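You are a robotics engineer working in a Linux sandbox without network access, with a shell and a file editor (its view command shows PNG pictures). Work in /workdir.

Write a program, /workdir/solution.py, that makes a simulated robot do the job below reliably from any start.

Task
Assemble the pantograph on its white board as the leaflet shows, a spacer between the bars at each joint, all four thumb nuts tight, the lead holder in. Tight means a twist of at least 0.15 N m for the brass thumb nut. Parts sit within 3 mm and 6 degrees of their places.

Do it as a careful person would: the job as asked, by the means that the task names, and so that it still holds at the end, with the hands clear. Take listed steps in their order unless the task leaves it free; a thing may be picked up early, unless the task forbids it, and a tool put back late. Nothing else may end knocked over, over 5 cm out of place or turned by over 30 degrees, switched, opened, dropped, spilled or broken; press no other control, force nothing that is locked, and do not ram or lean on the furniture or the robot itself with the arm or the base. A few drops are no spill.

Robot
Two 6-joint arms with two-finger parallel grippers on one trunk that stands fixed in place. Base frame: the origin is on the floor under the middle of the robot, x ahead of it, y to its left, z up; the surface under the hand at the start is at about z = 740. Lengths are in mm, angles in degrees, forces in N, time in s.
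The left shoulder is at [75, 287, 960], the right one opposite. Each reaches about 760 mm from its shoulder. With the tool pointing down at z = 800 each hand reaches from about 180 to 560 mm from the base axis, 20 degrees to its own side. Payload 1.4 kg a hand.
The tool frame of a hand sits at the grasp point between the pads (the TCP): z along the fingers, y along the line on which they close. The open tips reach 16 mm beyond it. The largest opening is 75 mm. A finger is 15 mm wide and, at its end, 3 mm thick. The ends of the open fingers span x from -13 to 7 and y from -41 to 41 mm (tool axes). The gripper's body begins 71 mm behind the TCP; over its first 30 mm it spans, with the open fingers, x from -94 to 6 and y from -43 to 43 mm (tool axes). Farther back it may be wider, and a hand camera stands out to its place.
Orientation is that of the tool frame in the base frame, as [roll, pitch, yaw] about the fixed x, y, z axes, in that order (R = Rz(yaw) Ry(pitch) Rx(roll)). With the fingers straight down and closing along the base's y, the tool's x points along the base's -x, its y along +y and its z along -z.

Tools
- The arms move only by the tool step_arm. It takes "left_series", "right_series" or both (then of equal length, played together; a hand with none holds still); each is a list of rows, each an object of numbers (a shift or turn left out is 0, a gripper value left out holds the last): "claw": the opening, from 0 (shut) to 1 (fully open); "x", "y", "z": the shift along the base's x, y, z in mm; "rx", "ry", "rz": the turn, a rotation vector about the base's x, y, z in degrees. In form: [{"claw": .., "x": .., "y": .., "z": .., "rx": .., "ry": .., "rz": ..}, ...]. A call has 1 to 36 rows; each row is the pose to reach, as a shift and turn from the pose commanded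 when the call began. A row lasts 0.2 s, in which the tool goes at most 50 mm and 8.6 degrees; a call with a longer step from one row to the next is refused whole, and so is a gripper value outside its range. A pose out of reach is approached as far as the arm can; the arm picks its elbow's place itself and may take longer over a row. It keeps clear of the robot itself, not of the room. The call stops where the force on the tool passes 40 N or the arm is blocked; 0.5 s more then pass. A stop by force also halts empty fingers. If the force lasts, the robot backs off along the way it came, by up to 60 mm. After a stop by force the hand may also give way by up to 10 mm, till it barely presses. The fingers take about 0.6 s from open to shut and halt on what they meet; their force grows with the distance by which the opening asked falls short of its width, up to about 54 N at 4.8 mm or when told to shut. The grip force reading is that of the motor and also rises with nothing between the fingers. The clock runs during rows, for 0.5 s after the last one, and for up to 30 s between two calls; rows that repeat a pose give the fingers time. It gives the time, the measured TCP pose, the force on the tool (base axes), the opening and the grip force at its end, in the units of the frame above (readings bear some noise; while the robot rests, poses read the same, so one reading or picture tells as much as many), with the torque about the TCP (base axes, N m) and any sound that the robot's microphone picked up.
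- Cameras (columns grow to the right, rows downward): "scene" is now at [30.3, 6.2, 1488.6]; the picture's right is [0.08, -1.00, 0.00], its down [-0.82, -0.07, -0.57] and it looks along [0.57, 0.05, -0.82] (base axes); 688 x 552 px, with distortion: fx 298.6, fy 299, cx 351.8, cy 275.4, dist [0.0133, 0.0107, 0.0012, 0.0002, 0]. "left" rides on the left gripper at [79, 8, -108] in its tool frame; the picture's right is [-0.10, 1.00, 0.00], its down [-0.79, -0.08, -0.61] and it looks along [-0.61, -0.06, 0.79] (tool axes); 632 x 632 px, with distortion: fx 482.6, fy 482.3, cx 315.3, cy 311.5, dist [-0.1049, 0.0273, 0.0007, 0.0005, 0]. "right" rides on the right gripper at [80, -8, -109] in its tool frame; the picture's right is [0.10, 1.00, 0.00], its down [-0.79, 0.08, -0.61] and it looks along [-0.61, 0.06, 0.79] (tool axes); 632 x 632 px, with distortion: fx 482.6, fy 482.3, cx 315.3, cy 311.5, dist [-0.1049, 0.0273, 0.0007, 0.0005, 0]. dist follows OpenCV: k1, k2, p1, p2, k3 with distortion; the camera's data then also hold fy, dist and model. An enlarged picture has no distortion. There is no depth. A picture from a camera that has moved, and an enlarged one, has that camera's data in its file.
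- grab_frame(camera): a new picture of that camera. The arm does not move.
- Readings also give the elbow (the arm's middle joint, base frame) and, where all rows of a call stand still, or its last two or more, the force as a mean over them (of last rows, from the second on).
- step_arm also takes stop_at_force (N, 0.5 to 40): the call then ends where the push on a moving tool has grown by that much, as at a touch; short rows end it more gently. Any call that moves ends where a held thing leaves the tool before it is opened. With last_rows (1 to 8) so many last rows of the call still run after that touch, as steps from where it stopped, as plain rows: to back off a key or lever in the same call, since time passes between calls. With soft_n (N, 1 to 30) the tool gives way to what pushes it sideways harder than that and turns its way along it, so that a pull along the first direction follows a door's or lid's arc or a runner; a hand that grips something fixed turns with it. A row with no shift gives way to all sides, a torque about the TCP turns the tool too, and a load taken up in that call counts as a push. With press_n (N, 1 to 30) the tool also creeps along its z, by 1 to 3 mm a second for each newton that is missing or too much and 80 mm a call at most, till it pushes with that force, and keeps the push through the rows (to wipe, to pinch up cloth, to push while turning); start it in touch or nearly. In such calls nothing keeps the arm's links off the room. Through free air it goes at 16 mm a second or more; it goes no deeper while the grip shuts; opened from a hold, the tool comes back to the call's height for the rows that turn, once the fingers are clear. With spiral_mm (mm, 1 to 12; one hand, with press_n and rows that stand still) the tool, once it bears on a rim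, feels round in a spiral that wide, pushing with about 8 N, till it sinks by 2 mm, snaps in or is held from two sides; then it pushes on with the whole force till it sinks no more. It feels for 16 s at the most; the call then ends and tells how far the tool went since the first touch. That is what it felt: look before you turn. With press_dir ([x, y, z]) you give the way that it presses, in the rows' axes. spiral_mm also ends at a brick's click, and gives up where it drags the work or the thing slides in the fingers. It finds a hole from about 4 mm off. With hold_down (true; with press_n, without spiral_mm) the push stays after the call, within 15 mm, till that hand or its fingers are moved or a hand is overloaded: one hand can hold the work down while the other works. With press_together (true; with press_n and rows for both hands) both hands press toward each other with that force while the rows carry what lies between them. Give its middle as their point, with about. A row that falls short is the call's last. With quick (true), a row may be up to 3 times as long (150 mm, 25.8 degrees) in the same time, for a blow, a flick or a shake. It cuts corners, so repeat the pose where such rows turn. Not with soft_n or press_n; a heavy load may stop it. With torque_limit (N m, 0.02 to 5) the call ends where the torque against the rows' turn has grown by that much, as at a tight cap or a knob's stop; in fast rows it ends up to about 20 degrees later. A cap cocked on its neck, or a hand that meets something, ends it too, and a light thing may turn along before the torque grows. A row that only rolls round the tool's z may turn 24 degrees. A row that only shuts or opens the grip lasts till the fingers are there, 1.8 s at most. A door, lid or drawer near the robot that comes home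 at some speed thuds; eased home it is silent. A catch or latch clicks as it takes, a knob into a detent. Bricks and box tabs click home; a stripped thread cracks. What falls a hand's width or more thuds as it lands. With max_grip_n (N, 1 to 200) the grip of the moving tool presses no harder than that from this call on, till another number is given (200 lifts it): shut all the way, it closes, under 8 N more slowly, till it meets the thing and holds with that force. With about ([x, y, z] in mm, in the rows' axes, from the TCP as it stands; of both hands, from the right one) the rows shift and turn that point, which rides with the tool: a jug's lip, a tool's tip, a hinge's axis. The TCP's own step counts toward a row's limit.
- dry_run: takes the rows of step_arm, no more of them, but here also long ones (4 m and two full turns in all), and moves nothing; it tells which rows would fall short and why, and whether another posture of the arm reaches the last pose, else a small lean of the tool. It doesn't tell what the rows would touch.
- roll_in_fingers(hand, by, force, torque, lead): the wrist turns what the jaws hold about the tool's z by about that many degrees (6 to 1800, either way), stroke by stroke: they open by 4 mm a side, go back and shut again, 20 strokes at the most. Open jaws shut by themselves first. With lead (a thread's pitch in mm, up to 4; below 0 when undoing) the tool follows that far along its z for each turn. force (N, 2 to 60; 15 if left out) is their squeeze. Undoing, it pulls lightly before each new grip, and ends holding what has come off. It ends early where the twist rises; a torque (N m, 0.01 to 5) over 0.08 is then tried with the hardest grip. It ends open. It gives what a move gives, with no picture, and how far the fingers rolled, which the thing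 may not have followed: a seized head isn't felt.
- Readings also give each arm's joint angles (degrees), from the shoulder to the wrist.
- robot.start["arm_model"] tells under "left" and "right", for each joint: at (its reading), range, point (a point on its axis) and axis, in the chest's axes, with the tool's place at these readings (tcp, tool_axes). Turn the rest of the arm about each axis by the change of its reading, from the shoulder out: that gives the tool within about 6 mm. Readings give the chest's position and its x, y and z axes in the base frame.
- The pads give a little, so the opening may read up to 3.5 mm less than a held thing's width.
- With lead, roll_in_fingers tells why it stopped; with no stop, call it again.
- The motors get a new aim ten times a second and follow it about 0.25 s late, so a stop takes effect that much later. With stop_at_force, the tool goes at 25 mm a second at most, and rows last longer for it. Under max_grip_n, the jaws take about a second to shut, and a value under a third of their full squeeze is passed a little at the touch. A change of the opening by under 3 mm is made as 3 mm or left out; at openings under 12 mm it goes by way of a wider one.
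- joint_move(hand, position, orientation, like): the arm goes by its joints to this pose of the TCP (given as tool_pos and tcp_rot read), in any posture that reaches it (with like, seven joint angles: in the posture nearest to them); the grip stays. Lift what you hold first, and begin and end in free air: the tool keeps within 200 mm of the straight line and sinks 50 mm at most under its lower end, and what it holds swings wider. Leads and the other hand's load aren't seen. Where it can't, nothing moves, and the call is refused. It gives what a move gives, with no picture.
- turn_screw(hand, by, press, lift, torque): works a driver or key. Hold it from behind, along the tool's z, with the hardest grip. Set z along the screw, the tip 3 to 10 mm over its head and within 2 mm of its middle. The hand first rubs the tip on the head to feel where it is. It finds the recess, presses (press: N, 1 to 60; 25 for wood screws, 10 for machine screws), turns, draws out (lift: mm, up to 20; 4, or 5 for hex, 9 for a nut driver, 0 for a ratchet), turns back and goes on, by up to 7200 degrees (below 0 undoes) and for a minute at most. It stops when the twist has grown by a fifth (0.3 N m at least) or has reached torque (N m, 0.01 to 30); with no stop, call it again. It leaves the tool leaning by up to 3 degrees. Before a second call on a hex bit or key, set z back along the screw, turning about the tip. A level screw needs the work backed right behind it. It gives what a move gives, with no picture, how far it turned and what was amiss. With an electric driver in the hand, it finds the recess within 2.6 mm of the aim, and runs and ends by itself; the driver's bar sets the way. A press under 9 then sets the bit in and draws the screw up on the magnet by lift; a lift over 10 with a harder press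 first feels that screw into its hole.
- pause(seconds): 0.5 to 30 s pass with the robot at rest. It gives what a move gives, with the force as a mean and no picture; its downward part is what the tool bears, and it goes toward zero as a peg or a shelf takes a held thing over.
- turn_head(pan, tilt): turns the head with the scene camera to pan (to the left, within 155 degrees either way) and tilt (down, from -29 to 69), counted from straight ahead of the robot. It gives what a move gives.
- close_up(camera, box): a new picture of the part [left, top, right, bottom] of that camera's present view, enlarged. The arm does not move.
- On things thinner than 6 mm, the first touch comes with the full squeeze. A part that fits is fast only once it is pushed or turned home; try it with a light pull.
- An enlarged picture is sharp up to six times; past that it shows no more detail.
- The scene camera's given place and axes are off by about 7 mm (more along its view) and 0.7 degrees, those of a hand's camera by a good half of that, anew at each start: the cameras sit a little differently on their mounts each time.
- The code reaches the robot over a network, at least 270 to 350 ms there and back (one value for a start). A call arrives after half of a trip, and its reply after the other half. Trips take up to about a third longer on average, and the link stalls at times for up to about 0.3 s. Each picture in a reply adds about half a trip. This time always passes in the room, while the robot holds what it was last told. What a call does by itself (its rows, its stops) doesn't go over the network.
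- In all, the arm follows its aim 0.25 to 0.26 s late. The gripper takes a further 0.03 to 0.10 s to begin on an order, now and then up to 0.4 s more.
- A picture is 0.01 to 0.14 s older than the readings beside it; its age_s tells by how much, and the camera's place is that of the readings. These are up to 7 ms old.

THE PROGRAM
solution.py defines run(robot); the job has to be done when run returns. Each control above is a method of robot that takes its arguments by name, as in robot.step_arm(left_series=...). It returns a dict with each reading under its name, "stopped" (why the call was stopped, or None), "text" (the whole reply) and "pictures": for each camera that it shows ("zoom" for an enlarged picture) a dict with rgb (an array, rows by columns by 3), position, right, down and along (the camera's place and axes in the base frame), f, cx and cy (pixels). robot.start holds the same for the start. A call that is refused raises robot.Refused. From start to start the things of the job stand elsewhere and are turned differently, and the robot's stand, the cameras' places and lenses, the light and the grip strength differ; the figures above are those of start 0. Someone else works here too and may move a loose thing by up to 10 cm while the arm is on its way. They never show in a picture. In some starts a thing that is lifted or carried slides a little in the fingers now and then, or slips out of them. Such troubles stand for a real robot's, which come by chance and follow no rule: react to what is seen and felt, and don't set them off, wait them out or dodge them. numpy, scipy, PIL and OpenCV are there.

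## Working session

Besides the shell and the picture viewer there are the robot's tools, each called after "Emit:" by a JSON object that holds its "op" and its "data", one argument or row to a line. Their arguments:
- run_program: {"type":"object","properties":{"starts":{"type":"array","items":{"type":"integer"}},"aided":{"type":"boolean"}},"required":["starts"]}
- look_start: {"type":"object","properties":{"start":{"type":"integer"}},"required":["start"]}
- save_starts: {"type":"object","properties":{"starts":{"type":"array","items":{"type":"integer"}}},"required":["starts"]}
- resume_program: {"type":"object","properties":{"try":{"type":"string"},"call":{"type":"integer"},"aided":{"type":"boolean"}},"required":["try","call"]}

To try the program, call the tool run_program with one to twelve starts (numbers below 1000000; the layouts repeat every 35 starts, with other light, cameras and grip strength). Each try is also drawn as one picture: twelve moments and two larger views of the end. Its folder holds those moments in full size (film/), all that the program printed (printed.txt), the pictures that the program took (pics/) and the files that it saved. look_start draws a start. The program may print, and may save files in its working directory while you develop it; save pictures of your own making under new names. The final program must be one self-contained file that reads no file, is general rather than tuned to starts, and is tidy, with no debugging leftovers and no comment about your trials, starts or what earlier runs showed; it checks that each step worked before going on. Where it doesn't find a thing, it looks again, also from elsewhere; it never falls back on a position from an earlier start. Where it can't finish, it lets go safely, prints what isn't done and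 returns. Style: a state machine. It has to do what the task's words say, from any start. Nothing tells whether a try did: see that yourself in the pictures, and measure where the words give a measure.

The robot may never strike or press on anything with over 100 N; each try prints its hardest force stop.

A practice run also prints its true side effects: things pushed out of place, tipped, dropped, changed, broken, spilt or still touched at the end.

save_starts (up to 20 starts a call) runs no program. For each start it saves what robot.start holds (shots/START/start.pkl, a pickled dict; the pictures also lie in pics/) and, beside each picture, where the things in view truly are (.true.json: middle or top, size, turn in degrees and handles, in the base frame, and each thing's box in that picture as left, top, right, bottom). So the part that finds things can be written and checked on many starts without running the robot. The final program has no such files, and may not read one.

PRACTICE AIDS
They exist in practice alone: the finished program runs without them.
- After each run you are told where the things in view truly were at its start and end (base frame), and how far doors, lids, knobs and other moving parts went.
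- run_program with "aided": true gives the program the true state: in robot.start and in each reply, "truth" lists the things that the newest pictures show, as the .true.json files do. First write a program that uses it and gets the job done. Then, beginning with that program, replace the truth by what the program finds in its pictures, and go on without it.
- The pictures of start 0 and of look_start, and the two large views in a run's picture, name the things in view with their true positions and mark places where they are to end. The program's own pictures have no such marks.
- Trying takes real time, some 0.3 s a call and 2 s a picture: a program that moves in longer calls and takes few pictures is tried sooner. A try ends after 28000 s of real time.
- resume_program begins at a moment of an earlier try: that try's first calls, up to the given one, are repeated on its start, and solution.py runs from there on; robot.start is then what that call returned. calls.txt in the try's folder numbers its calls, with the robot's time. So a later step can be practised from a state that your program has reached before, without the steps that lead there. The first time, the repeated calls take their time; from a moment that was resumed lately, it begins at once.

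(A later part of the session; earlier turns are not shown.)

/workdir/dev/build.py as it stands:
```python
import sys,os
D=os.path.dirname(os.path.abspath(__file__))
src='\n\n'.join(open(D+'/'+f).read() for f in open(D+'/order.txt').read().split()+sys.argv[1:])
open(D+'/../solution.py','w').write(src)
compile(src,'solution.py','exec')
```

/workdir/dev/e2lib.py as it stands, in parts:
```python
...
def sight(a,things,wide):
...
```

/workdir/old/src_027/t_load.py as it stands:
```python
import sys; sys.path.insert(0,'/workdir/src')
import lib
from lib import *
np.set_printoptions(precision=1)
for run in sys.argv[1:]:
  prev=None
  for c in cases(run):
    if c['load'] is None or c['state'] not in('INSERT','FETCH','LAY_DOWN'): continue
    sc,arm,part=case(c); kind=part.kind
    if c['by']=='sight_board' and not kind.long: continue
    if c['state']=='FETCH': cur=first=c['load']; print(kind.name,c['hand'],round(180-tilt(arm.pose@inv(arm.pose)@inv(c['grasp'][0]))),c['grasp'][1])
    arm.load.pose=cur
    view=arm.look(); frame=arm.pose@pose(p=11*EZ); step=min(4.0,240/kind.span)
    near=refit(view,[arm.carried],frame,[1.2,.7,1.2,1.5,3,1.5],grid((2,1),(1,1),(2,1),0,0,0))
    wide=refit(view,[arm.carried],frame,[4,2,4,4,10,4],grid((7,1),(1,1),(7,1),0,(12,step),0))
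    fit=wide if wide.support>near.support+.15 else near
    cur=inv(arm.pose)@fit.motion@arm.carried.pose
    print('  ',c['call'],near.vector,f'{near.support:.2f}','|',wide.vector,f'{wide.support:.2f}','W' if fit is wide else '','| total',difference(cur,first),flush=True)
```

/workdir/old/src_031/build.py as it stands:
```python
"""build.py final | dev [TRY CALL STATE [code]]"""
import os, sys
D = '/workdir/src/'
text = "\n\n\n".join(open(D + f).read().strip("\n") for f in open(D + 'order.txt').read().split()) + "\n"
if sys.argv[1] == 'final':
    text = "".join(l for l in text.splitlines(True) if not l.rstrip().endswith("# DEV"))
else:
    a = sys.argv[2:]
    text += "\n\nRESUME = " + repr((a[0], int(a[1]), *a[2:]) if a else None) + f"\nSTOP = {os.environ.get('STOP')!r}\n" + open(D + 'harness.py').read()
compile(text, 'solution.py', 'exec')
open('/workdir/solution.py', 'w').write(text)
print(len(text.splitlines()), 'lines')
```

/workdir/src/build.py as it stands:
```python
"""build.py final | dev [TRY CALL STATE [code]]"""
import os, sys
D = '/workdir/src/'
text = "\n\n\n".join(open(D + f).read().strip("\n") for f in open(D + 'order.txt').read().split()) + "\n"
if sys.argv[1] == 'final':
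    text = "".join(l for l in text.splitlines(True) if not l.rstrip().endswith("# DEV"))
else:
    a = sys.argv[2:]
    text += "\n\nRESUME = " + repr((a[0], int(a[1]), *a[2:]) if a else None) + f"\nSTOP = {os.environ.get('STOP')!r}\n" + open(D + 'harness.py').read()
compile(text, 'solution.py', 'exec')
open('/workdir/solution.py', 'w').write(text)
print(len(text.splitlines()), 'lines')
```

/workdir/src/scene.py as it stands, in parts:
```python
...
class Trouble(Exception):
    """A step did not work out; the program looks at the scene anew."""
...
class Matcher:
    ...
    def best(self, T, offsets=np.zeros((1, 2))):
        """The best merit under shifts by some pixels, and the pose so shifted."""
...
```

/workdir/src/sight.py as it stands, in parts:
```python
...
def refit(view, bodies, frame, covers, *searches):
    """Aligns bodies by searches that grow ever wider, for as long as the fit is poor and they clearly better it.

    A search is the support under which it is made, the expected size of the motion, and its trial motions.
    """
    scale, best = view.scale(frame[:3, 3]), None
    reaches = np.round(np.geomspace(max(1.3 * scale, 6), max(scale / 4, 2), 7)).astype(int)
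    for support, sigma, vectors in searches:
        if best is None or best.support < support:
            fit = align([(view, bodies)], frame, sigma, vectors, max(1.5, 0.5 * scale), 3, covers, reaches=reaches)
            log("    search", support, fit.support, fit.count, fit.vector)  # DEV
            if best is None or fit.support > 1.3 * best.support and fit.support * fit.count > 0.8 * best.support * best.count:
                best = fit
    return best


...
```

```bash
cd /workdir; sed -n 51,130p src/sight.py; cat src/t_load.py
```

```text
        if rough.support > 0.62:
            fit = fit_edges([(view, moved(bodies, rough.motion))], pose(p=arm.pose[:3, 3]), sigma, reaches=(2,), covers=covers)
            view.camera = inv(fit.motion @ rough.motion) @ view.camera
            log(arm.hand, "sight", difference(view.camera @ inv(arm.mount), arm.pose), np.sqrt(np.diag(fit.covariance)), fit.support, fit.count)  # DEV
            arm.learn(view.camera @ inv(arm.mount), fit.covariance)
            return scene.note_grey(arm.hand, view)


def viewpoint(scene, arm, part, tool, skyline, gap):
    """A pose over everything, as near to a tool pose as gives the hand's camera a free view of a part."""
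    back, aside, upright = combinations((0, 40, 80), (0, 30, -30, 60, -60), (0, 20)).T
    frame = flat(*tool[:3, 3], heading(tool[:3, 1]) - 90)
    poses, covers = arm.above(twist(frame, stack(-back, aside, 0, 0, upright, 0)) @ tool, skyline, gap), scene.bodies(part)
    views = [replace(arm.lens, camera=T @ arm.mount, covers=[Body(finger_solids(round(gap)), T, 1.0)]) for T in poses]
    shown = np.array([visible_edges(view, [part.body], covers, spacing=0).shape[1] for view in views])
    merits = np.minimum(shown / max(shown.max(), 1), 0.7) - 0.001 * (back + abs(aside)) - 0.003 * upright - (arm.margin(poses) < -2)
    log("  viewpoint", back[merits.argmax()], aside[merits.argmax()], upright[merits.argmax()], shown[0], shown[merits.argmax()], shown.max())  # DEV
    return poses[merits.argmax()]


def sight_loose(scene, arm, part):
    """The pose in which the hand sees a loose part near its known place, or None."""
    kind, lean = part.kind, tilt(part.pose)
    view, step = arm.look(part.centre, kind.span + 30), min(6.0, 120 / kind.span)
    rocks = 8.0 if np.abs(lean - tilt(kind.level)).min() > 5 else 0.3
    spin, turns = (0.1, 0) if kind.turns > 4 and abs(lean - 90) > 85 else (8, (3 * step, step))
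    fit = refit(view, [part.body], flat(*part.centre, heading(part.pose[:3, 0])), scene.bodies(part),
                (1.0, [6, 6, 1.5, rocks, rocks, spin], grid((10, 1), (10, 1), 0, 0, 0, turns)),
                (0.6, [9, 9, 6, rocks + 1, rocks + 1, spin], grid((18, 1.5), (18, 1.5), (9, 4.5), 0, 0, turns)),
                (0.75 * kind.long, [9, 9, 6, 5, 8, 8], grid((12, 3), (10, 1), (6, 6), 0, (12, 2), (8, 1))))
    log("loose", kind.name, fit.vector, fit.support, fit.count, versus(fit.motion @ part.pose, kind))  # DEV
    overlay(view, moved([part.body], fit.motion), scene.bodies(part))  # DEV
    return fit.motion @ part.pose if fit.support > 0.55 else None


def sight_load(arm, kind, either_way=False):
    """Measures how the part lies between the fingers: much as before, unless it has clearly slid. Tells whether it has.

    If asked to, it also tries the part end for end.
    """
    view, step = arm.look(apply(arm.carried.pose, kind.centre), kind.span + 20), min(4.0, 240 / kind.span)
    askew, ways = (6 * step, 1.5 * step), arm.carried.pose @ flat(0, 0, 0, [0, 180] if either_way else [0])
    fits = [refit(view, [Body(kind.shape, way)], arm.pose @ pose(p=PADS), (),
                  (1.0, [1.2, 0.5, 1.2, 0.4, 0.5, 0.4], grid((2, 1), 0, (2, 1), 0, 0, 0)),
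                  (0.75, [4, 1, 4, 3, 10, 3], grid((9, 1), 0, (9, 1), 0, (5 * step, step), 0)),
                  (0.5, [4, 2, 4, 10, 20, 10], grid((6, 1.5), (1.5, 1.5), (6, 1.5), askew, (40, 10), askew))) for way in ways]
    chosen = -1 if fits[-1].support > fits[0].support + 0.06 else 0
    fit, seen = fits[chosen], fits[chosen].motion @ ways[chosen]
    log("load", kind.name, fit.vector, fit.support, fit.count, versus(seen, kind), *[f.support for f in fits[1:]])  # DEV
    overlay(view, [Body(kind.shape, seen)])  # DEV
    if fit.support < 0.4:
        raise Trouble(f"the {kind.name} is not to be seen between the fingers")
    arm.load.pose = inv(arm.pose) @ seen
    return norm(fit.vector) > 2.5


def sight_board(scene, arm):
    """The pose in which the hand sees the board. The scene follows if the board has shifted."""
    view, covers = arm.look(), scene.bodies() + ([arm.carried] if arm.load else [])
    fit = refit(view, scene.assembly(), pose(p=stack(*arm.pose[:2, 3], BOARD_TOP)), covers,
                (1.0, [4, 4, 0.8, 0.15, 0.15, 1.5], grid((8, 1), (8, 1), 0, 0, 0, (2, 0.5))),
                (0.6, [8, 8, 3, 1, 1, 3], grid((16, 1), (16, 1), (3, 3), 0, 0, (4, 1))))
    log("board", fit.vector, fit.support, fit.count)  # DEV
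    overlay(view, moved(scene.assembly(), fit.motion), covers)  # DEV
    if fit.support < 0.45:
        raise Trouble("the board is not where it was")
    seen = fit.motion @ scene.board
    scene.move_board(seen)
    return seen


def sight_mounted(scene, arm, part):
    """The pose in which the hand sees a part at or above its seat, or None."""
    view, covers = arm.look(part.centre + 4 * EZ, part.kind.span + 30), scene.bodies(part)
    above = grid((1, 1), (1, 1), (9, 1), 0, (6, 1) if part.kind.long else 0, 0) + [0, 0, 7, 0, 0, 0]
    fit = refit(view, [part.body], part.pose, covers,
                (1.0, [1.2, 1.2, 0.7, 0.7, 0.7, 1], grid((2, 1), (2, 1), 0, 0, 0, 0)), (0.75, [1, 1, 8, 3, 4, 2], above))
    log("mounted", part.kind.name, fit.vector, fit.support, fit.count, versus(fit.motion @ part.pose, part.kind))  # DEV
    overlay(view, moved([part.body], fit.motion), covers)  # DEV
    return fit.motion @ part.pose if fit.support > 0.45 else None
"""Replays the looks at the load of a run (pivots only) and compares tilt and yaw with the truth."""
import sys,re; sys.path.insert(0,'/workdir/src')
import lib
from lib import *
from t_scenes import state
np.set_printoptions(precision=1)
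class R:
    def close_up(s,**k): return {'pictures':{'zoom':s.pic}}
fits=[]
def lg(*a):
    if a[0].strip()=='search': fits.append((round(a[2],2),a[3]))
lib.log=lg
res=[]
for d in sorted(sum((glob.glob(f'/workdir/runs/{a}') for a in sys.argv[2:]),[])):
    L=[re.match(r'\[(\d+) \d+s\] (.*)',l) for l in open(d+'/log.txt')]; L=[(int(m[1]),m[2]) for m in L if m]
    fresh=False; pics=picmap(d)
    for c,r in L:
        if r.startswith('== FETCH'): fresh=True
        if not r.startswith('load ') or not re.search(sys.argv[1],r): continue
        if fresh:
            f=glob.glob(f'{d}/state_{c:04d}_CARRY.pkl')
            if not f: continue
            job=state(f[0]); arm=job.arm; arm.robot=R(); kind=job.route.part.kind
            m=re.search(r'\[(.*?)\]',r); v=np.array(m[1].split(),float)
            arm.load.pose=inv(twist(pose(p=PADS),v))@arm.load.pose
            arm.load.pose=pose(inv(job.grasp.tool)[:3,:3],arm.load.pose[:3,3])
        arm.robot.pic=loadfile(pics[c]); fits.clear()
        try: sight_load(arm,kind)
        except Trouble as e: print('trouble',e)
        T=arm.carried.pose; m=re.search(r'tilt (\S+) yaw (\S+) d .* mytilt (\S+)',r)
        if m and float(m[1])<20:
            ey=(heading(T[:3,0])-float(m[2])+45)%90-45
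            res.append((abs(tilt(T)-float(m[1])),abs(float(m[3])-float(m[1])),abs(ey)))
            if res[-1][0]>3.5 or res[-1][1]>3.5 or (abs(ey)>4 and kind.turns==4) or os.environ.get('V'): print(d[-7:],c,kind.name[:5],'w',job.grasp.width,'first' if fresh else '     ','lean',round(180-tilt(arm.pose)),'true',m[1],'old',m[3],'new %.1f'%tilt(T),'yaw err %.1f'%ey,fits,flush=True)
        fresh=False
res=np.array(res); print(len(res),res.mean(0).round(3).tolist(),(res>1.5).sum(0))
```

```bash
cd /workdir; cat src/job.py
```

```text
# ---------------------------------------------------------------- the job

RUNNING_TORQUE, TIGHT_TORQUE = 0.18, 0.28
BRISK, SLOW = 1.7, 0.25


class State(Enum):
    SURVEY = auto()
    CALIBRATE = auto()
    CHOOSE = auto()
    SEEK = auto()
    FETCH = auto()
    CARRY = auto()
    LAY_DOWN = auto()
    INSERT = auto()
    CHECK = auto()
    REACH_NUT = auto()
    RUN_DOWN = auto()
    TIGHTEN = auto()
    RECOVER = auto()
    FINISH = auto()
    DONE = auto()


class Job:
    """The state machine. Each state is the method of its name, which returns the next state."""

    PATIENCE, HOVER, STUCK = 14, 3.0, 3.2
    WIGGLE = (2, 4, 6, 6, 3, 0, -3, -6, -6, -4, -2, 0)
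    NUDGES = ((0, 0), (0, 0), (1.2, 0), (-1.2, 0), (0, 1), (0, -1), (2.3, 0), (-2.3, 0), (1.2, 1), (-1.2, -1), (1.2, -1), (-1.2, 1))

    def __init__(self, robot):
        self.robot, self.scene, self.arms = robot, Scene(robot), [Arm(robot, hand) for hand in SIDE]
        self.state, self.arm, self.is_calibrated = State.SURVEY, self.arms[0], False
        self.troubles, self.fewest_open = 0, math.inf
        self.part = self.route = self.grasp = self.origin = self.destination = self.stroke = None

    def run(self):
        while self.state is not State.DONE:
            checkpoint(self)  # DEV
            try:
                self.state = getattr(self, self.state.name.lower())()
            except (Trouble, self.robot.Refused) as trouble:
                print(f"{self.state.name.lower()}: {trouble}")
                log("TROUBLE", self.state.name, trouble)  # DEV
                self.troubles += 1
                self.state = State.RECOVER if self.troubles < self.PATIENCE + 3 else State.DONE
        for goal in self.open_goals():
            print(f"not done: {goal.name}")

    def open_goals(self):
        done = [part.goal for part in self.scene.parts if part.kind is not NUT or part.tight]
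        return [goal for goal in GOALS if goal not in done]

    def use(self, arm):
        """Makes room for an arm, or for the head's view."""
        for other in self.arms:
            if other is not arm:
                other.park(self.scene.skyline())
        self.arm = arm or self.arm

    def clear(self):
        """Lifts the hand in use over everything."""
        self.arm.travel(self.arm.target, self.scene.skyline())

    def let_go(self):
        self.arm.load = None
        self.arm.grip(self.grasp.width + PLAY)

    # The states.

    def survey(self):
        self.use(None)
        if self.scene.board is None:
            self.robot.turn_head(pan=(0, 8, -8)[self.troubles % 3], tilt=(56, 50)[self.troubles % 2])
        self.scene.survey()
        return State.CHOOSE if self.is_calibrated else State.CALIBRATE

    def calibrate(self):
        for arm in self.arms:
            self.use(arm)
            calibrate(self.scene, arm)
        self.use(None)
        if norm(difference(self.scene.find_board(self.scene.overview()), self.scene.board)) > 2:
            raise Trouble("the board has been moved")
        self.is_calibrated = True
        return State.CHOOSE

    def choose(self):
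        """Picks a part for the leaflet's present step, putting off those that are hard to get at.

        Before bars go on, a new survey shows whether the blocks under them are still in their pockets.
        """
        scene, goals = self.scene, self.open_goals()
        if not goals:
            return State.FINISH
        step = next(step for step in STEPS if goals[0] in step)
        if len(goals) < self.fewest_open:
            self.troubles, self.fewest_open = 0, len(goals)
            if step[0].kind.long and all(goal in goals for goal in step):
                return State.SURVEY
        self.part = next((part for part in scene.parts if part.goal in goals), None)
        if self.part:
            return State.REACH_NUT
        for daring, goal in itertools.product((False, True), [goal for goal in step if goal in goals]):
            routes = [Route(scene, self.arms, part, goal, daring) for part in scene.loose(goal.kind) if part.pose is not None]
            for self.route in sorted(routes, key=lambda route: route.pick(search=False)[0] + route.part.failures):
                if np.isfinite(self.route.pick()[0]):
                    self.part = self.route.part
                    return State.FETCH
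        return State.SEEK

    def seek(self):
        """Looks from the hands at parts that seem out of reach, and over the table for those that the head does not see."""
        scene, kind = self.scene, self.open_goals()[0].kind
        middle, missing = np.mean([T[:3, 3] for T in scene.mats.values()], 0), len(scene.missing())
        for part in scene.loose(kind):
            if part.pose is not None:
                self.look_for(part)
        for y, x in itertools.product((-300, -120, -470, 60, 240, 420), (90, -70)):
            if len(scene.missing()) >= missing and any(part.kind is kind for part in scene.missing()):
                scene.discover([self.look_at(middle + [x, y, 0])], self.arm.hand, kind)
        if len(scene.missing()) >= missing:
            scene.doubted = []
            raise Trouble(f"no {kind.name} is to be found that can be taken to its place")
        return State.CHOOSE

    def look_for(self, part):
        """Finds a part anew from above, round where it was thought to be."""
        view, believed, part.pose = self.look_at(part.centre), part.body, None
        self.scene.discover([view], self.arm.hand, part.kind)
        self.scene.doubted += [believed] * (part.pose is None)

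    def look_at(self, point):
        """A picture of a point from the nearer hand, from a side that changes with each trouble."""
        arm, steps = min(self.arms, key=lambda arm: norm(point - ARM_BASE[arm.hand])), np.arange(20)
        bearing = arm.bearing(point) + 25 * ((self.troubles + 1) % 3 - 1)
        trials = flat(*point, bearing) @ pose(tool_rot(0, 2.0 * steps), stack(-50 - 8 * steps, 0, 130))
        self.use(arm)
        arm.travel(trials[(arm.margin(trials) > 5).argmax()], self.scene.skyline(), FULL_OPENING)
        view = arm.look()
        self.scene.note_grey(arm.hand, view)
        overlay(view, self.scene.bodies())  # DEV
        return view

    def fetch(self):
        """Takes a close look at the part and picks it up, unless it lies otherwise than was thought."""
        scene, route, part = self.scene, self.route, self.part
        cost, arm, self.grasp = route.pick()
        log("FETCH", route.goal.name, arm.hand, "cost", cost, "at", part.centre, "lean", 180 - tilt(self.grasp.at(part.pose)), "width", self.grasp.width, "skew", self.grasp.skew, "slack", route.slack, "roll", self.grasp.at(part.pose)[2, 1], "margin", arm.margin(self.grasp.at(part.pose)))  # DEV
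        if np.isinf(cost):
            return State.CHOOSE
        self.use(arm)
        believed, skyline, gap = part.pose, scene.skyline(), self.grasp.width + PLAY
        arm.travel(viewpoint(scene, arm, part, self.grasp.at(believed), skyline, gap), skyline, gap)
        seen = sight_loose(scene, arm, part)
        if seen is None:
            self.look_for(part)
            return self.think_again()
        hovering = route.relief.clearance(seen, part.kind.shape.skin)
        part.pose, tool = raised(seen, -hovering * (abs(hovering) < 4)), self.grasp.at(seen)
        has_moved = (norm(difference(part.pose, believed).reshape(2, 3)) > [8, 12]).any()
        if has_moved or not route.allows(arm, self.grasp.at(part.pose), self.grasp.width):
            return self.think_again()
        arm.travel(tool, skyline)
        arm.settle(tool, 1.3)
        if route.relief.clearance(self.grasp.at(part.pose), *gripper_points(self.grasp.width)[2]) < 2.0 and part.kind.size[2] < 5:
            arm.lift(-3.0, 10.0)
        self.origin = arm.target
        arm.grip(0.0)
        log("gripped", arm.gap, difference(arm.pose, tool))  # DEV
        if not max(self.grasp.width - 4.5, 1.5) < arm.gap < self.grasp.width + 3.5:
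            self.let_go()
            raise Trouble(f"the fingers missed the {part.kind.name}")
        slip = apply(inv(tool), arm.pose[:3, 3]) * [1, 0, 1]
        arm.load, part.pose = Body(part.kind.shape, pose(p=-slip) @ inv(self.grasp.tool)), None
        self.clear()
        covers = [replace(body, margin=4.0) for body in scene.bodies()]
        if hidden(apply(arm.carried.pose, part.kind.core), (arm.pose @ arm.mount)[:3, 3], covers).any():
            arm.travel(raised(arm.target, 45), skyline)
        sight_load(arm, part.kind, either_way=part.kind is BLUE)
        return State.CARRY

    def think_again(self):
        """Plans anew for a part that lies otherwise than was thought; now and then after a new survey."""
        if self.part.pose is None or self.part.failures % 4 == 3:
            raise Trouble(f"the {self.part.kind.name} is not where it was")
        self.part.failures += 1
        return State.CHOOSE

    def carry(self):
        """Takes the part over the place that suits the way it is held, and chooses anew if it has slid on the way."""
        arm = self.arm
        for _ in range(3):
            self.destination, is_goal = self.route.place(arm, self.grasp.width)
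            log("CARRY", is_goal, apply(self.destination, self.part.kind.centre), "lean", 180 - tilt(self.destination @ inv(arm.load.pose)))  # DEV
            arm.travel(self.destination @ inv(arm.load.pose), self.scene.skyline())
            if not sight_load(arm, self.part.kind):
                break
        return State.INSERT if is_goal else State.LAY_DOWN

    def lay_down(self):
        arm, tool = self.arm, self.destination @ inv(self.arm.load.pose)
        arm.move(raised(tool, arm.target[2, 3] - tool[2, 3]))
        arm.move(raised(tool, 6.0))
        arm.lift(-9.0, 15.0)
        arm.relax()
        self.let_go()
        self.part.pose = self.destination
        self.clear()
        return State.FETCH

    def insert(self):
        """Lowers the part onto its seat; where it meets something, it backs off, looks and tries beside."""
        scene, arm, goal, part = self.scene, self.arm, self.route.goal, self.part
        place, edge = raised(inv(scene.board) @ self.destination, -goal.drop), goal.depth
        with contextlib.suppress(Dropped):
            for nudge in self.NUDGES:
                edge = self.sink(self.line_up(place, nudge, edge), edge)
                if edge is None:
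                    break
                sight_load(arm, goal.kind)
            else:
                raise Trouble(f"the {goal.kind.name} does not go in")
            arm.lift(-goal.press, 15.0)
            log("  pressed", difference(arm.carried.pose, scene.board @ place), status(arm))  # DEV
            arm.relax()
        self.let_go()
        part.pose, part.goal = raised(scene.board @ goal.seat, goal.drop * (goal.kind is NUT)), goal
        self.clear()
        return State.CHECK

    def line_up(self, place, nudge, edge):
        """Holds the part just above an edge, by what the camera shows. Returns the seat's pose as last seen."""
        arm, goal = self.arm, self.route.goal
        leeway = 2.5 if edge < goal.depth - 3 else np.inf
        for look in range(6):
            seat = sight_board(self.scene, arm) @ place
            wanted = shifted(seat, turn(2, arm.bearing(seat[:3, 3])) @ [*nudge, edge + self.HOVER])
            miss = apply(arm.carried.pose, goal.kind.ends) - apply(wanted, goal.kind.ends)
            log("  line", nudge, edge, miss.round(1).tolist(), difference(arm.carried.pose, wanted)[3:])  # DEV
            if norm(miss[:, :2]).max() < 0.6 + 0.1 * look and np.abs(miss[:, 2]).max() < 1.5:
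                break
            change = difference(wanted, arm.carried.pose) * min(1.0, leeway / norm(miss).max()) * (0.85 if look else 1.0)
            arm.approach(displaced(arm.target @ arm.load.pose, change) @ inv(arm.load.pose))
        return seat

    def sink(self, seat, edge):
        """Lowers the part past an edge in steps. Returns the height at which it meets something, or None."""
        arm, goal, height = self.arm, self.route.goal, edge + self.HOVER
        for lower in np.linspace(edge, goal.drop, math.ceil((edge - goal.drop) / 8) + 1)[1:]:
            arm.lift(lower - height, 15.0)
            if goal.kind.long:
                sight_load(arm, goal.kind)
            elif self.height_over(seat) > lower + self.STUCK:
                log("  wiggle", lower, "over", self.height_over(seat) - lower, "off", difference(arm.carried.pose, seat), status(arm))  # DEV
                self.wiggle(seat)
            reached, height = self.height_over(seat), lower
            log("  step", lower, "over", reached - lower, "off", difference(arm.carried.pose, seat), status(arm))  # DEV
            if reached > lower + self.STUCK:
                arm.lift(reached + self.HOVER - lower)
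                return min(reached, goal.depth)
        return None

    def height_over(self, seat):
        ends = self.part.kind.ends
        return (apply(self.arm.carried.pose, ends) - apply(seat, ends))[:, 2].max()

    def wiggle(self, seat):
        """Turns the part to and fro on its seat, as far as the hand has room."""
        arm = self.arm
        tools = twist(seat, stack(0, 0, -1.5, 0, 0, self.WIGGLE)) @ arm.target
        arm.play([*(tool for tool in tools if self.route.allows(arm, tool, self.grasp.width)), arm.target])

    def check(self):
        """Makes sure that the part just let go sits in its place."""
        scene, arm, part = self.scene, self.arm, self.part
        for attempt in range(2):
            if attempt:
                arm.travel(raised(arm.target, 30), scene.skyline(), FULL_OPENING)
            board = sight_board(scene, arm) if attempt else scene.board
            seen = sight_mounted(scene, arm, part)
            seen = None if seen is None else scene.board @ inv(board) @ seen
            if seen is not None and part.fits(seen):
                part.failures = 0
                return State.CHOOSE
        part.goal, part.pose = None, seen
        raise Trouble(f"the {part.kind.name} does not sit in its place")

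    def reach_nut(self):
        """Brings the open fingers round the nut that is not yet tight."""
        scene, nut = self.scene, self.part
        for _ in range(2):
            arm, self.stroke = plan_strokes(scene, self.arms, nut, self.arm)
            log("TIGHTEN", nut.goal.name, arm.hand, len(self.stroke), 180 - tilt(self.stroke[0]), arm.margin(nut.pose @ self.stroke).min())  # DEV
            middle = self.stroke[len(self.stroke) // 2]
            self.use(arm)
            arm.travel(nut.pose @ middle, scene.skyline(), NUT_WIDTH + PLAY)
            sight_board(scene, arm)
            if arm.margin(nut.pose @ self.stroke).min() > 3:
                break
        arm.move(nut.pose @ middle)
        return State.RUN_DOWN

    def run_down(self):
        """Turns the nut down its stud in long, brisk strokes till it binds."""
        while not self.twist_nut(0, len(self.stroke), RUNNING_TORQUE, BRISK if self.part.turned < 4.9 * 360 else 1.0):
            pass
        return State.TIGHTEN

    def tighten(self):
        """Twists the nut in short, slow strokes till it has held the full torque twice running."""
        nut, first, held, begun = self.part, max(len(self.stroke) // 2 - 4, 0), 0, self.part.turned
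        while held < 2:
            before = nut.turned
            if before > begun + 120:
                return State.RUN_DOWN
            stopped = self.twist_nut(first, first + 9, TIGHT_TORQUE, SLOW)
            held = held + 1 if stopped and (nut.turned - before < 20 or not held) else 0
        self.reach_back(len(self.stroke) // 2, None)
        nut.pose = self.scene.board @ nut.goal.seat
        self.clear()
        seen = sight_mounted(self.scene, self.arm, nut)
        if seen is None or not nut.fits(seen):
            raise Trouble("the nut binds above its seat")
        nut.tight = True
        return State.CHOOSE

    def reach_back(self, index, gap):
        """Lets the nut go, turns the hand round it to a pose of the stroke and goes to an opening there."""
        arm, tools = self.arm, self.part.pose @ self.stroke
        at = norm(difference(tools, arm.pose)[:, 3:]).argmin()
        here = pose(arm.pose[:3, :3], tools[at, :3, 3])
        path = np.r_[here[None], tools[np.linspace(at, index, abs(at - index) + 1).round().astype(int)]]
        opened = [here, *eased(path, arm.paces(path) / BRISK), path[-1]]
        arm.play([here, *opened, path[-1]], [None, *[NUT_WIDTH + PLAY - 2] * len(opened), gap], quick=True)

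    def twist_nut(self, first, last, torque, haste):
        """Turns the nut through a part of the stroke, bearing down on it. Tells whether that met the torque."""
        arm, nut = self.arm, self.part
        if nut.turned > 360 * (nut.goal.drop + 3):
            nut.turned -= 360
            raise Trouble("the nut turns without binding")
        self.reach_back(first, 0.0)
        if abs(arm.gap - NUT_WIDTH + 1.5) > 3:
            raise Trouble("the fingers missed the nut")
        start, path = arm.pose, raised(nut.pose, -5.0) @ self.stroke[first:last]
        stopped = arm.play([path[0], *eased(path, arm.paces(path) / haste)], torque_limit=torque, quick=haste > 1)
        nut.turned += (20 - heading((arm.pose @ inv(start))[:3, 0])) % 360 - 20
        nut.pose = raised(self.scene.board @ nut.goal.seat, max(nut.goal.drop - nut.turned / 360, 0.0))
        log("  stroke", nut.turned, stopped, status(arm), difference(arm.pose, arm.target))  # DEV
        return stopped

    def recover(self):
        """Frees the hand, putting back what it still holds, and then looks at the scene anew."""
        arm = self.arm
        if self.part:
            self.part.failures += 1
        self.part = None
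        if arm.load and arm.gap > 1.5:
            self.clear()
            arm.travel(self.origin, self.scene.skyline())
            arm.move(self.origin, 40.0)
        if arm.load:
            self.let_go()
        elif arm.gap < NUT_WIDTH + 3 and not arm.parked:
            arm.relax()
            arm.grip(arm.gap + PLAY)
        return State.SURVEY if self.troubles < self.PATIENCE else State.FINISH

    def finish(self):
        self.use(None)
        return State.DONE


def run(robot):
    robot = spy(robot)  # DEV
    return resume(robot).run()  # DEV
    Job(robot).run()
```

```bash
cd /workdir; python3 - <<'E'
import re
p='src/sight.py'; s=open(p).read()
s=s.replace("fit.support * fit.count > 0.8 * best.support * best.count","fit.support * fit.count > best.support * best.count")
s=s.replace("if fit.support < 0.4:\n        raise Trouble(f\"the {kind.name} is not to be seen","if fit.support < 0.35:\n        raise Trouble(f\"the {kind.name} is not to be seen")
open(p,'w').write(s)
E
python3 src/build.py dev; nproc; (python3 src/t_load.py 'pivot|socket|spacer' '031_*' > /tmp/a.txt 2>&1 &  python3 src/t_load.py 'pivot|socket|spacer' '027_*' > /tmp/b.txt 2>&1 ; wait); cat /tmp/a.txt /tmp/b.txt
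```

```text
2161 lines
2
start28 138 black w 6       lean 12 true 0 old 17.1 new 0.4 yaw err -0.0 [(0.44, 272), (0.87, 117), (0.62, 154)]
start28 140 black w 6       lean 29 true 17 old 0.6 new 16.2 yaw err -2.0 [(0.62, 272), (0.88, 117)]
start28 169 black w 6       lean 13 true 1 old 15.3 new 0.3 yaw err -0.5 [(0.64, 276), (0.9, 116)]
start28 171 black w 6       lean 28 true 16 old 0.3 new 14.7 yaw err -0.3 [(0.69, 276), (0.71, 276)]
219 [0.478, 0.75, 0.716] [10 13 28]
249 [0.673, 0.662, 0.916] [34 33 46]
```

```bash
cd /workdir; (python3 src/t_load.py 'bar|nut|holder' '031_*' > /tmp/a.txt 2>&1 &  python3 src/t_load.py 'bar|nut|holder' '027_*' > /tmp/b.txt 2>&1 ; wait); cat /tmp/a.txt /tmp/b.txt; cat src/t_job.py; cat src/scene.py
```

```text
423 [0.357, 0.358, 3.451] [10 10 67]
424 [0.337, 0.338, 4.136] [10  9 82]
import sys; sys.path.insert(0,'/workdir/src')
import lib
from lib import *
from t_plan import scene_of, R as R0
class Fake:
    Refused=KeyError
    def __init__(s):
        s.start=R0.start; s.t=0; s.calls=0; s.T={}; s.gap={h:75.0 for h in SIDE}
        for h in SIDE:
            r,p,y=s.start[h+'_tcp_rot']; s.T[h]=pose(turn(2,y)@turn(1,p)@turn(0,r),s.start[h+'_tool_pos'])
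    def step_arm(s,**k):
        h=[h for h in SIDE if h+'_series' in k][0]; rows=k[h+'_series']; assert len(rows)<=36
        T0=s.T[h]; stopped=None; s.calls+=1; s.t+=0.85
        for r in rows:
            T=displaced(T0,np.array([r[q] for q in ('x','y','z','rx','ry','rz')]))
            d=norm(difference(T,s.T[h]).reshape(2,3)); assert (d<np.array([50,8.6])*(3 if k.get('quick') else 1)).all(),d
            s.T[h]=T; s.t+=0.2
            if 'claw' in r:
                g=r['claw']*75 or ((NUT_WIDTH if job.state in (State.RUN_DOWN,State.TIGHTEN) else job.grasp.width)-1.4)
                s.t+=0.5*(g!=s.gap[h]); s.gap[h]=g
            if 'torque_limit' in k and job.part.turned-r['rz']>2160+k['torque_limit']/0.0085: stopped='torque'; break
        out={'stopped':stopped,'text':''}
        for h in SIDE:
            out[h+'_tcp_rot']=Rotation.from_matrix(s.T[h][:3,:3]).as_euler('xyz',degrees=True); out[h+'_tool_pos']=s.T[h][:3,3]; out[h+'_finger_gap']=s.gap[h]
        return out
def pic(v):
    robot.t+=0.55; robot.calls+=1; return v
lib.sight_loose=lambda sc,a,p: pic(p.pose)
lib.sight_load=lambda a,k: pic(False)
lib.sight_board=lambda sc,a: pic(sc.board)
lib.sight_mounted=lambda sc,a,p: pic(p.pose)
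lib.viewpoint=lambda sc,a,p,t,s,g: t
lib.status=lambda a:''
last=[0,0]
out=[]
def cp(j):
    if VERB: print(f'{robot.calls} {robot.t:.0f} cpu {time.process_time():.0f}',j.state.name)
    if j.state in (State.SEEK,State.RECOVER) or len(GOALS)-len(j.open_goals())>=int(os.environ.get('N',99)):
        out.append('FAIL' if j.state in (State.SEEK,State.RECOVER) else ''); raise StopIteration
lib.checkpoint=cp
VERB=sys.argv[1]=='v'
def lg(*a):
    if VERB and a[0] in ('FETCH','TIGHTEN','TROUBLE','CARRY'): print('    ',*a)
    if a[0]=='FETCH': out.append(f"{a[1].split()[0][:3]}{a[4]:.0f}{a[2][0].upper()}{a[8]:.0f}w{a[10]:.0f}m{a[18]:.0f}"+(f"!s{a[12]}r{abs(a[16])*10:.0f}" if a[14] else ''))
    if a[0]=='CARRY': out[-1]+=f">{a[4]:.0f}"+('' if a[1] else '+')
    if a[0]=='TIGHTEN': out[-1]+=f"/{a[2][0]}{4*a[3]-4}p{a[4]:.0f}m{a[5]:.0f}"
lib.log=lg
for n in sys.argv[2:]:
    robot=Fake(); job=Job(robot); job.scene=scene_of(int(n),flip=sys.argv[1]=='f'); job.state=State.CHOOSE; job.scene.survey=lambda:None; out.clear()
    job.is_calibrated=True
    t0=time.process_time()
    try: job.run()
    except StopIteration: pass
    print(n,'sim',round(robot.t),'cpu',round(time.process_time()-t0),*out,flush=True)
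# ---------------------------------------------------------------- the scene

class Trouble(Exception):
    """A step did not work out; the program looks at the scene anew."""


@dataclass(eq=False)
class Part:
    """A part at its last known pose (None if that is unknown); once mounted at a goal, it rides with the board."""
    kind: Kind
    pose: np.ndarray = None
    goal: Goal = None
    failures: int = 0
    turned: float = 0.0
    tight: bool = False

    @property
    def body(self):
        return Body(self.kind.shape, self.pose, floor=BOARD_TOP if self.goal else -np.inf)

    @property
    def centre(self):
        return apply(self.pose, self.kind.centre)

    def fits(self, seen):
        """Whether a pose in which it is seen is as good as its own."""
        miss = apply(seen, self.kind.ends) - apply(self.pose, self.kind.ends)
        return norm(miss[:, :2]).max() < 5.0 and np.abs(miss[:, 2]).max() < 3.0 and tilt(seen) < 6


class Scene:
    """What is known of the things on the table."""

    FOUND, SURE = 0.55, 0.66

    def __init__(self, robot):
        self.robot, self.parts = robot, [Part(goal.kind) for goal in GOALS]
        self.board, self.mats, self.leaflet, self.front = None, {}, None, 0.0
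        self.correction, self.greys, self.doubted = pose(), {}, []

    def fixtures(self):
        if self.board is None:
            return []
        return [Body(BOARD, self.board), Body(LEAFLET, self.leaflet), *(Body(shape, T) for shape, T in self.mats.items())]

    def known(self, without=None):
        return [part for part in self.parts if part.pose is not None and part is not without]

    def bodies(self, without=None):
        """All that is known and may hide something."""
        return self.fixtures() + [part.body for part in self.known(without)]

    def assembly(self):
        return [Body(BOARD, self.board)] + [part.body for part in self.parts if part.goal]

    def ground(self, things=(), level=TABLE):
        plates = [Body(SLAB, self.board), *(Body(MAT, T) for T in self.mats.values())] if self.mats else []
        return Relief([PLATFORM, *plates, *self.fixtures(), *things], level)

    def relief(self, without=None):
        return self.ground([part.body for part in self.known(without)])

    def skyline(self):
        """The relief to travel over: nowhere lower than a part that may stand there unknown."""
        return self.ground([part.body for part in self.known()], MAT_TOP + 42 if self.mats else 900.0)

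    def loose(self, kind):
        return [part for part in self.parts if part.kind is kind and not part.goal]

    def missing(self):
        return [part for part in self.parts if part.pose is None]

    def move_board(self, seen):
        for part in self.parts:
            if part.goal:
                part.pose = levelled(seen) @ inv(self.board) @ part.pose
        self.board = levelled(seen)

    # Looking from the head.

    def overview(self, lens=None, point=None, span=None):
        view = take_picture(self.robot, "scene", lens, point, span)
        view.camera = self.correction @ view.camera
        return view

    def find_board(self, wide):
        """Finds the board. At first its known height and level also correct the pose of the head's camera."""
        first = self.board is None
        guess, reach = (flat(500, 90, BOARD_TOP), 234) if first else (self.board, 120)
        fit = align([(wide, [Body(BOARD, guess)])], guess, [300, 300, 10 if first else 0.1, 0.01, 0.01, 30],
                    grid((reach, 6), (reach, 6), 0, 0, 0, (21, 3)), 1.5, 6, reaches=(4, 3, 2, 2))
        guess = fit.motion @ guess
        close = self.overview(wide, guess[:3, 3], 400)
        mounted = [] if first else moved(self.assembly()[1:], guess @ inv(self.board))
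        fit = align([(close, [Body(BOARD, guess), *mounted])], guess, [9, 9, 9, 1, 1, 2] if first else [9, 9, 0.1, 0.01, 0.01, 2],
                    grid((6, 2), (6, 2), 0, 0, 0, (2, 1)))
        log("board", fit.support, fit.count, fit.vector)  # DEV
        if fit.support < 0.4:
            raise Trouble("the board is not to be seen")
        seen = fit.motion @ guess
        if first:
            self.correction = levelled(seen) @ inv(seen)
            wide.camera = self.correction @ wide.camera
        return levelled(seen)

    def find_mat(self, wide, board, fittings, side):
        """The pose of the mat on one side of the board, and an enlarged view of that side."""
        guess = flat(board[0, 3], board[1, 3] + 305 * side, MAT_TOP)
        bodies = [Body(MAT, guess), Body(fittings, guess)]
        for yaw in (6, 36):
            rough = align([(wide, bodies)], guess, [300, 300, 0.1, 0.01, 0.01, 20],
                          grid((160, 5), (150, 5), 0, 0, 0, (yaw, 3)), 1.2, 4, reaches=(4, 3, 2, 2)).motion
            close = self.overview(wide, (rough @ guess)[:3, 3], 560)
            fit = align([(close, moved(bodies, rough))], rough @ guess, [5, 5, 0.1, 0.01, 0.01, 2], grid((6, 2), (6, 2), 0, 0, 0, (2, 1)))
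            log("mat", fit.support, fit.count, fit.vector)  # DEV
            if fit.support > 0.4:
                return fit.motion @ rough @ guess, close
        raise Trouble("a mat is not to be seen")

    def find_leaflet(self, wide, mats):
        x, y, _ = np.mean([T[:3, 3] for T in mats.values()], 0)
        guess = flat(x + 185, y, TABLE)
        fit = align([(wide, [Body(LEAFLET, guess)])], guess, [50, 90, 1, 0.01, 1, 3],
                    grid((60, 4), (140, 4), 0, 0, 0, 0), 1.2, 3, reaches=(4, 3, 2, 2))
        return fit.motion @ guess if fit.support > 0.6 else guess

    def find_front(self, wide, mats):
        """Where the table begins: the nearest line before the mats that still has the colour beside them."""
        xs = min(T[0, 3] for T in mats.values()) - 168 - np.arange(0, 150, 2.0)
        ys = np.linspace(*(T[1, 3] for T in mats.values()), 40)
        level = np.log(sample(wide.rgb, wide.project(stack(xs[:, None], ys, TABLE))) + 8.0)
        tint = np.median(level - level.mean(-1, keepdims=True), 1)
        return xs[np.argmax(np.append(norm(tint - tint[0])[1:], 1.0) > 0.06)]

    def survey(self):
        """Finds the fixtures and all loose parts that the head's camera shows."""
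        wide = self.overview()
        board = self.find_board(wide)
        (rack, left), (stands, right) = self.find_mat(wide, board, RACK, 1), self.find_mat(wide, board, STANDS, -1)
        mats = {RACK: rack, STANDS: stands}
        self.move_board(board)
        self.mats, self.leaflet, self.front = mats, self.find_leaflet(wide, mats), self.find_front(wide, mats)
        views = [left, self.overview(wide, stack((rack[0, 3] + stands[0, 3]) / 2, board[1, 3], MAT_TOP), 560), right]
        self.note_grey("scene", right)
        for part in self.parts:
            is_bare = part.goal in STEPS[0] and not hidden(part.centre[None], part.centre + 100 * EZ, self.bodies(part))[0]
            if is_bare and self.merit(views, part) < self.FOUND - 0.1:
                part.goal = None
        for kind in KINDS:
            parts = [part for part in self.loose(kind) if part.pose is None or self.merit(views, part) < self.SURE]
            earlier = [part.pose for part in parts if part.pose is not None]
            for part in parts:
                part.pose = None
            self.discover(views, "scene", kind)
            for T in earlier:
                free = [part for part in parts if part.pose is None]
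                if free and not self.overlaps(kind, T):
                    free[0].pose = T
        for view in [wide] + views:  # DEV
            overlay(view, self.bodies(), name=f"s{id(view) % 97}")  # DEV

    def note_grey(self, camera, view):
        """Learns the mats' grey in a camera from a view that shows enough of them."""
        points = np.concatenate([apply(T, grid((140, 10), (120, 10), 0)) for T in self.mats.values()])
        points = points[view.shows(points)]
        points = points[~hidden(points, view.eye, [*self.bodies(), *view.covers])]
        if len(points) > 100:
            self.greys[camera] = np.percentile(sample(view.rgb, view.project(points)), 65, axis=0)

    # Finding parts.

    def merit(self, views, part):
        """How well the head's views show a part where it is thought to be."""
        matchers = (Matcher(view, self.greys["scene"], part.kind, part.centre, 1.8, self.bodies(part))
                    for view in views if view.shows(part.centre))
        merit = max((matcher.best(part.pose, grid((4, 1), (4, 1)))[0] for matcher in matchers), default=0.0)  # DEV
        log("  merit", part.kind.name, bool(part.goal), merit)  # DEV
        return merit  # DEV
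        return max((matcher.best(part.pose, grid((4, 1), (4, 1)))[0] for matcher in matchers), default=0.0)

    def discover(self, views, camera, kind):
        """Looks for the parts of a kind whose place is unknown."""
        wanted = [part for part in self.loose(kind) if part.pose is None]
        if not wanted or camera not in self.greys:
            return
        grey, relief, found = self.greys[camera], self.relief(), []
        if kind is HOLDER:
            home = self.mats[STANDS] @ HOLDER_IN_STAND
            found = [Matcher(view, grey, kind, apply(home, kind.centre), 1.8, self.bodies()).best(home, grid((4, 1), (4, 1)))
                     for view in views]
        proposals = sorted((p for view in views for p in self.proposals(view, grey, kind)), key=lambda p: -p[0])
        tried = []
        for _, view, point in proposals:
            enough = sum(merit > self.SURE for merit, _ in found) >= len(wanted)
            if enough or len(tried) > len(wanted) + 5:
                break
            if all(norm(point - other) > 14 for other in tried):
                tried.append(point)
                found.append(self.recognise(view, grey, kind, point, relief))
        for merit, T in sorted(found, key=lambda f: -f[0]):
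            if T is not None:  # DEV
                log("  seen", kind.name, merit, apply(T, kind.centre), tilt(T), heading(T[:3, 2 if tilt(T) > 10 else 0]), self.overlaps(kind, T))  # DEV
            is_likely = merit > self.FOUND and not self.doubts(kind, T) if camera == "scene" else merit > self.SURE
            if wanted and is_likely and not self.overlaps(kind, T):
                wanted.pop().pose = T

    def doubts(self, kind, T):
        """Whether a hand has looked in vain for such a part in that pose."""
        return any(body.shape is kind.shape and norm((body.pose - T)[:3, 3]) < 6 and abs(tilt(body.pose) - tilt(T)) < 12
                   for body in self.doubted)

    def overlaps(self, kind, T):
        """Whether a part at that pose would lie within something that is known."""
        points = apply(T, kind.centre + 0.8 * (kind.core - kind.centre))
        inside = [solid.depth(apply(inv(body.pose), points)) < 1.0 for body in self.bodies() for solid in body.shape.solids]
        twins = [part for part in self.parts if part.kind is kind and part.pose is not None]
        return np.any(inside, 0).mean() > 0.5 or any(norm(part.centre - apply(T, kind.centre)) < 14 for part in twins)

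    def proposals(self, view, grey, kind):
        """Points where a patch of the kind's colour and size, or a round rim of its size, stands out."""
        ys = [T[1, 3] for T in self.mats.values()]
        plane = stack(np.arange(self.front - 10, self.leaflet[0, 3] + 90, 2.0)[:, None],
                      np.arange(min(ys) - 260, max(ys) + 230, 2.0), 752.0)
        alike = [part.body for part in self.parts if part.kind is kind and part.pose is not None]
        alike += self.fixtures() if kind is BLACK else [Body(LEAFLET, self.leaflet)]
        shown = view.shows(plane, 12)
        shown[shown] = ~hidden(plane[shown], view.eye, [Body(b.shape, b.pose, 1.5) for b in [*alike, *view.covers]])
        rgb = sample(cv2.GaussianBlur(view.rgb, (0, 0), 0.7), view.project(plane))
        likeness, (length, width) = kind.likeness(rgb, grey) * shown, kind.size[:2]
        offsets = stack(*np.ogrid[-length / 2 - 14:length / 2 + 15:2, -length / 2 - 14:length / 2 + 15:2])
        response = np.zeros(shown.shape, np.float32)
        for yaw in range(0, 180, 4 if length > width else 180):
            outside = (np.abs(offsets @ turn(2, yaw)[:2, :2]) - [length / 2, width / 2]).max(-1)
            inner, outer = outside < 0, (outside > 5) & (outside < 12)
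            response = np.maximum(response, cv2.filter2D(likeness, -1, inner / inner.sum() - outer / outer.sum()))
        if kind is SPACER:
            products, rim = gradient_products(np.log(rgb.astype(np.float32) + 40), 0.6), turn(2, np.arange(0, 360, 15))[:, :2, 0]
            rims = [np.roll(edge_strength(products, way[::-1]), np.round(-5 * way).astype(int), (0, 1)) for way in rim]
            response = np.maximum(response, 1.5 * np.mean(rims, 0) * shown)
        peaks = (response == cv2.dilate(response, np.ones((9, 9)))) & (response > 0.15)
        return [(value, view, point) for value, point in zip(response[peaks], plane[peaks])]

    def recognise(self, view, grey, kind, point, relief):
        """The merit and the pose of the best match near a point, in any attitude in which the kind may rest."""
        covers, results = self.bodies(), []
        middle = apply(settled(kind, pose(kind.level[:1], point - kind.level[0] @ kind.centre), view.eye, relief, 3.0)[0], kind.centre)
        rough, exact = (Matcher(view, grey, kind, middle, scale, covers) for scale in (1.3, np.clip(view.scale(point), 1.8, 3.5)))
        for R, sigma, doubt in ((kind.level, [6, 6, 0.5, 0.5, 0.5, 8], 0.0), (kind.leaning, [6, 6, 1, 8, 8, 8], 0.025)):
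            if len(R) == 0 or any(merit > 0.82 for merit, _ in results):
                break
            poses = settled(kind, pose(R, point - R @ kind.centre), view.eye, relief, 3.0)
            for _, T in sorted((rough.best(T, grid((12, 1.5), (12, 1.5))) for T in poses), key=lambda trial: -trial[0])[:4]:
                for reaches in ((5, 4, 3), (3, 2, 2)):
                    T = settled(kind, T[None], view.eye, relief, 0.5)[0]
                    T = fit_edges([(exact.view, [Body(kind.shape, T)])], pose(p=apply(T, kind.centre)), sigma,
                                  reaches=reaches, covers=covers).motion @ T
                results.append((exact.best(T)[0] - doubt, T))
        return max(results, key=lambda result: result[0] - 0.075 * (tilt(result[1]) > 10))


def levelled(board):
    return flat(*board[:2, 3], BOARD_TOP, heading(board[:3, 0]))


def settled(kind, poses, eye, relief, step):
    """Slides each pose along its line of sight to the lowest place at which the part is clear of the relief."""
    rays = apply(poses, kind.centre) - eye
    lifts = TABLE - apply(poses, kind.shape.skin)[..., 2].min(1) + np.arange(0, 60, step)[:, None]
    trials = shifted(poses, lifts[..., None] * rays / rays[:, 2:])
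    free = relief.clearance(trials, kind.shape.skin[::math.ceil(step)]) > -0.4
    return trials[free.argmax(0), np.arange(len(poses))]


class Matcher:
    """Rates poses of a part in a cropped view: edges where it has them, its colour within and not around."""

    def __init__(self, whole, grey, kind, point, scale, covers):
        self.view = view = whole.crop(point, kind.span + 30, scale)
        self.kind = kind
        steps = (np.arange(view.size[0]) - view.centre[0]) / view.focal[0]
        rays = apply(pose(view.camera[:3, :3]), stack(steps[None], steps[:, None], 1.0).reshape(-1, 3))
        points = view.eye + rays * (norm(point - view.eye) - kind.size[1] / 2)
        clear = (view.shows(points, 0) & ~hidden(points, view.eye, [*covers, *view.covers])).reshape(view.size)
        self.layers = np.dstack([gradient_products(view.tone, 1.1), clear]).astype(np.float32)
        self.likeness = np.where(clear, kind.likeness(view.rgb, grey), 0.4).astype(np.float32)

    def best(self, T, offsets=np.zeros((1, 2))):
        """The best merit under shifts by some pixels, and the pose so shifted."""
        view, offsets = self.view, offsets[:, None]
        points, tangents, outward = visible_edges(view, [Body(self.kind.shape, T)], spacing=max(3.5, self.kind.span / 25))
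        if len(points) < 10:
            return 0.0, T
        pixels, normals = edge_normals(view, points, tangents)
        layers = sample(self.layers, pixels + offsets)
        edges = (edge_strength(layers[..., :3], normals) * layers[..., 3]).sum(1) / (layers[..., 3].sum(1) + 12)
        rim = (points + 2.5 * outward)[norm(outward) > 0.5]
        within, around = (sample(self.likeness, view.project(p) + offsets).sum(1) / max(len(p), 1)
                          for p in (apply(T, self.kind.core), rim))
        merits = edges + 0.35 * (within - around)
        centre = apply(T, self.kind.centre)
        ray = view.camera[:3, :3] @ stack(*(view.project(centre) + offsets[merits.argmax(), 0] - view.centre) / view.focal, 1.0)
        return merits.max(), shifted(T, view.eye + ray * (centre - view.eye)[2] / ray[2] - centre)
```

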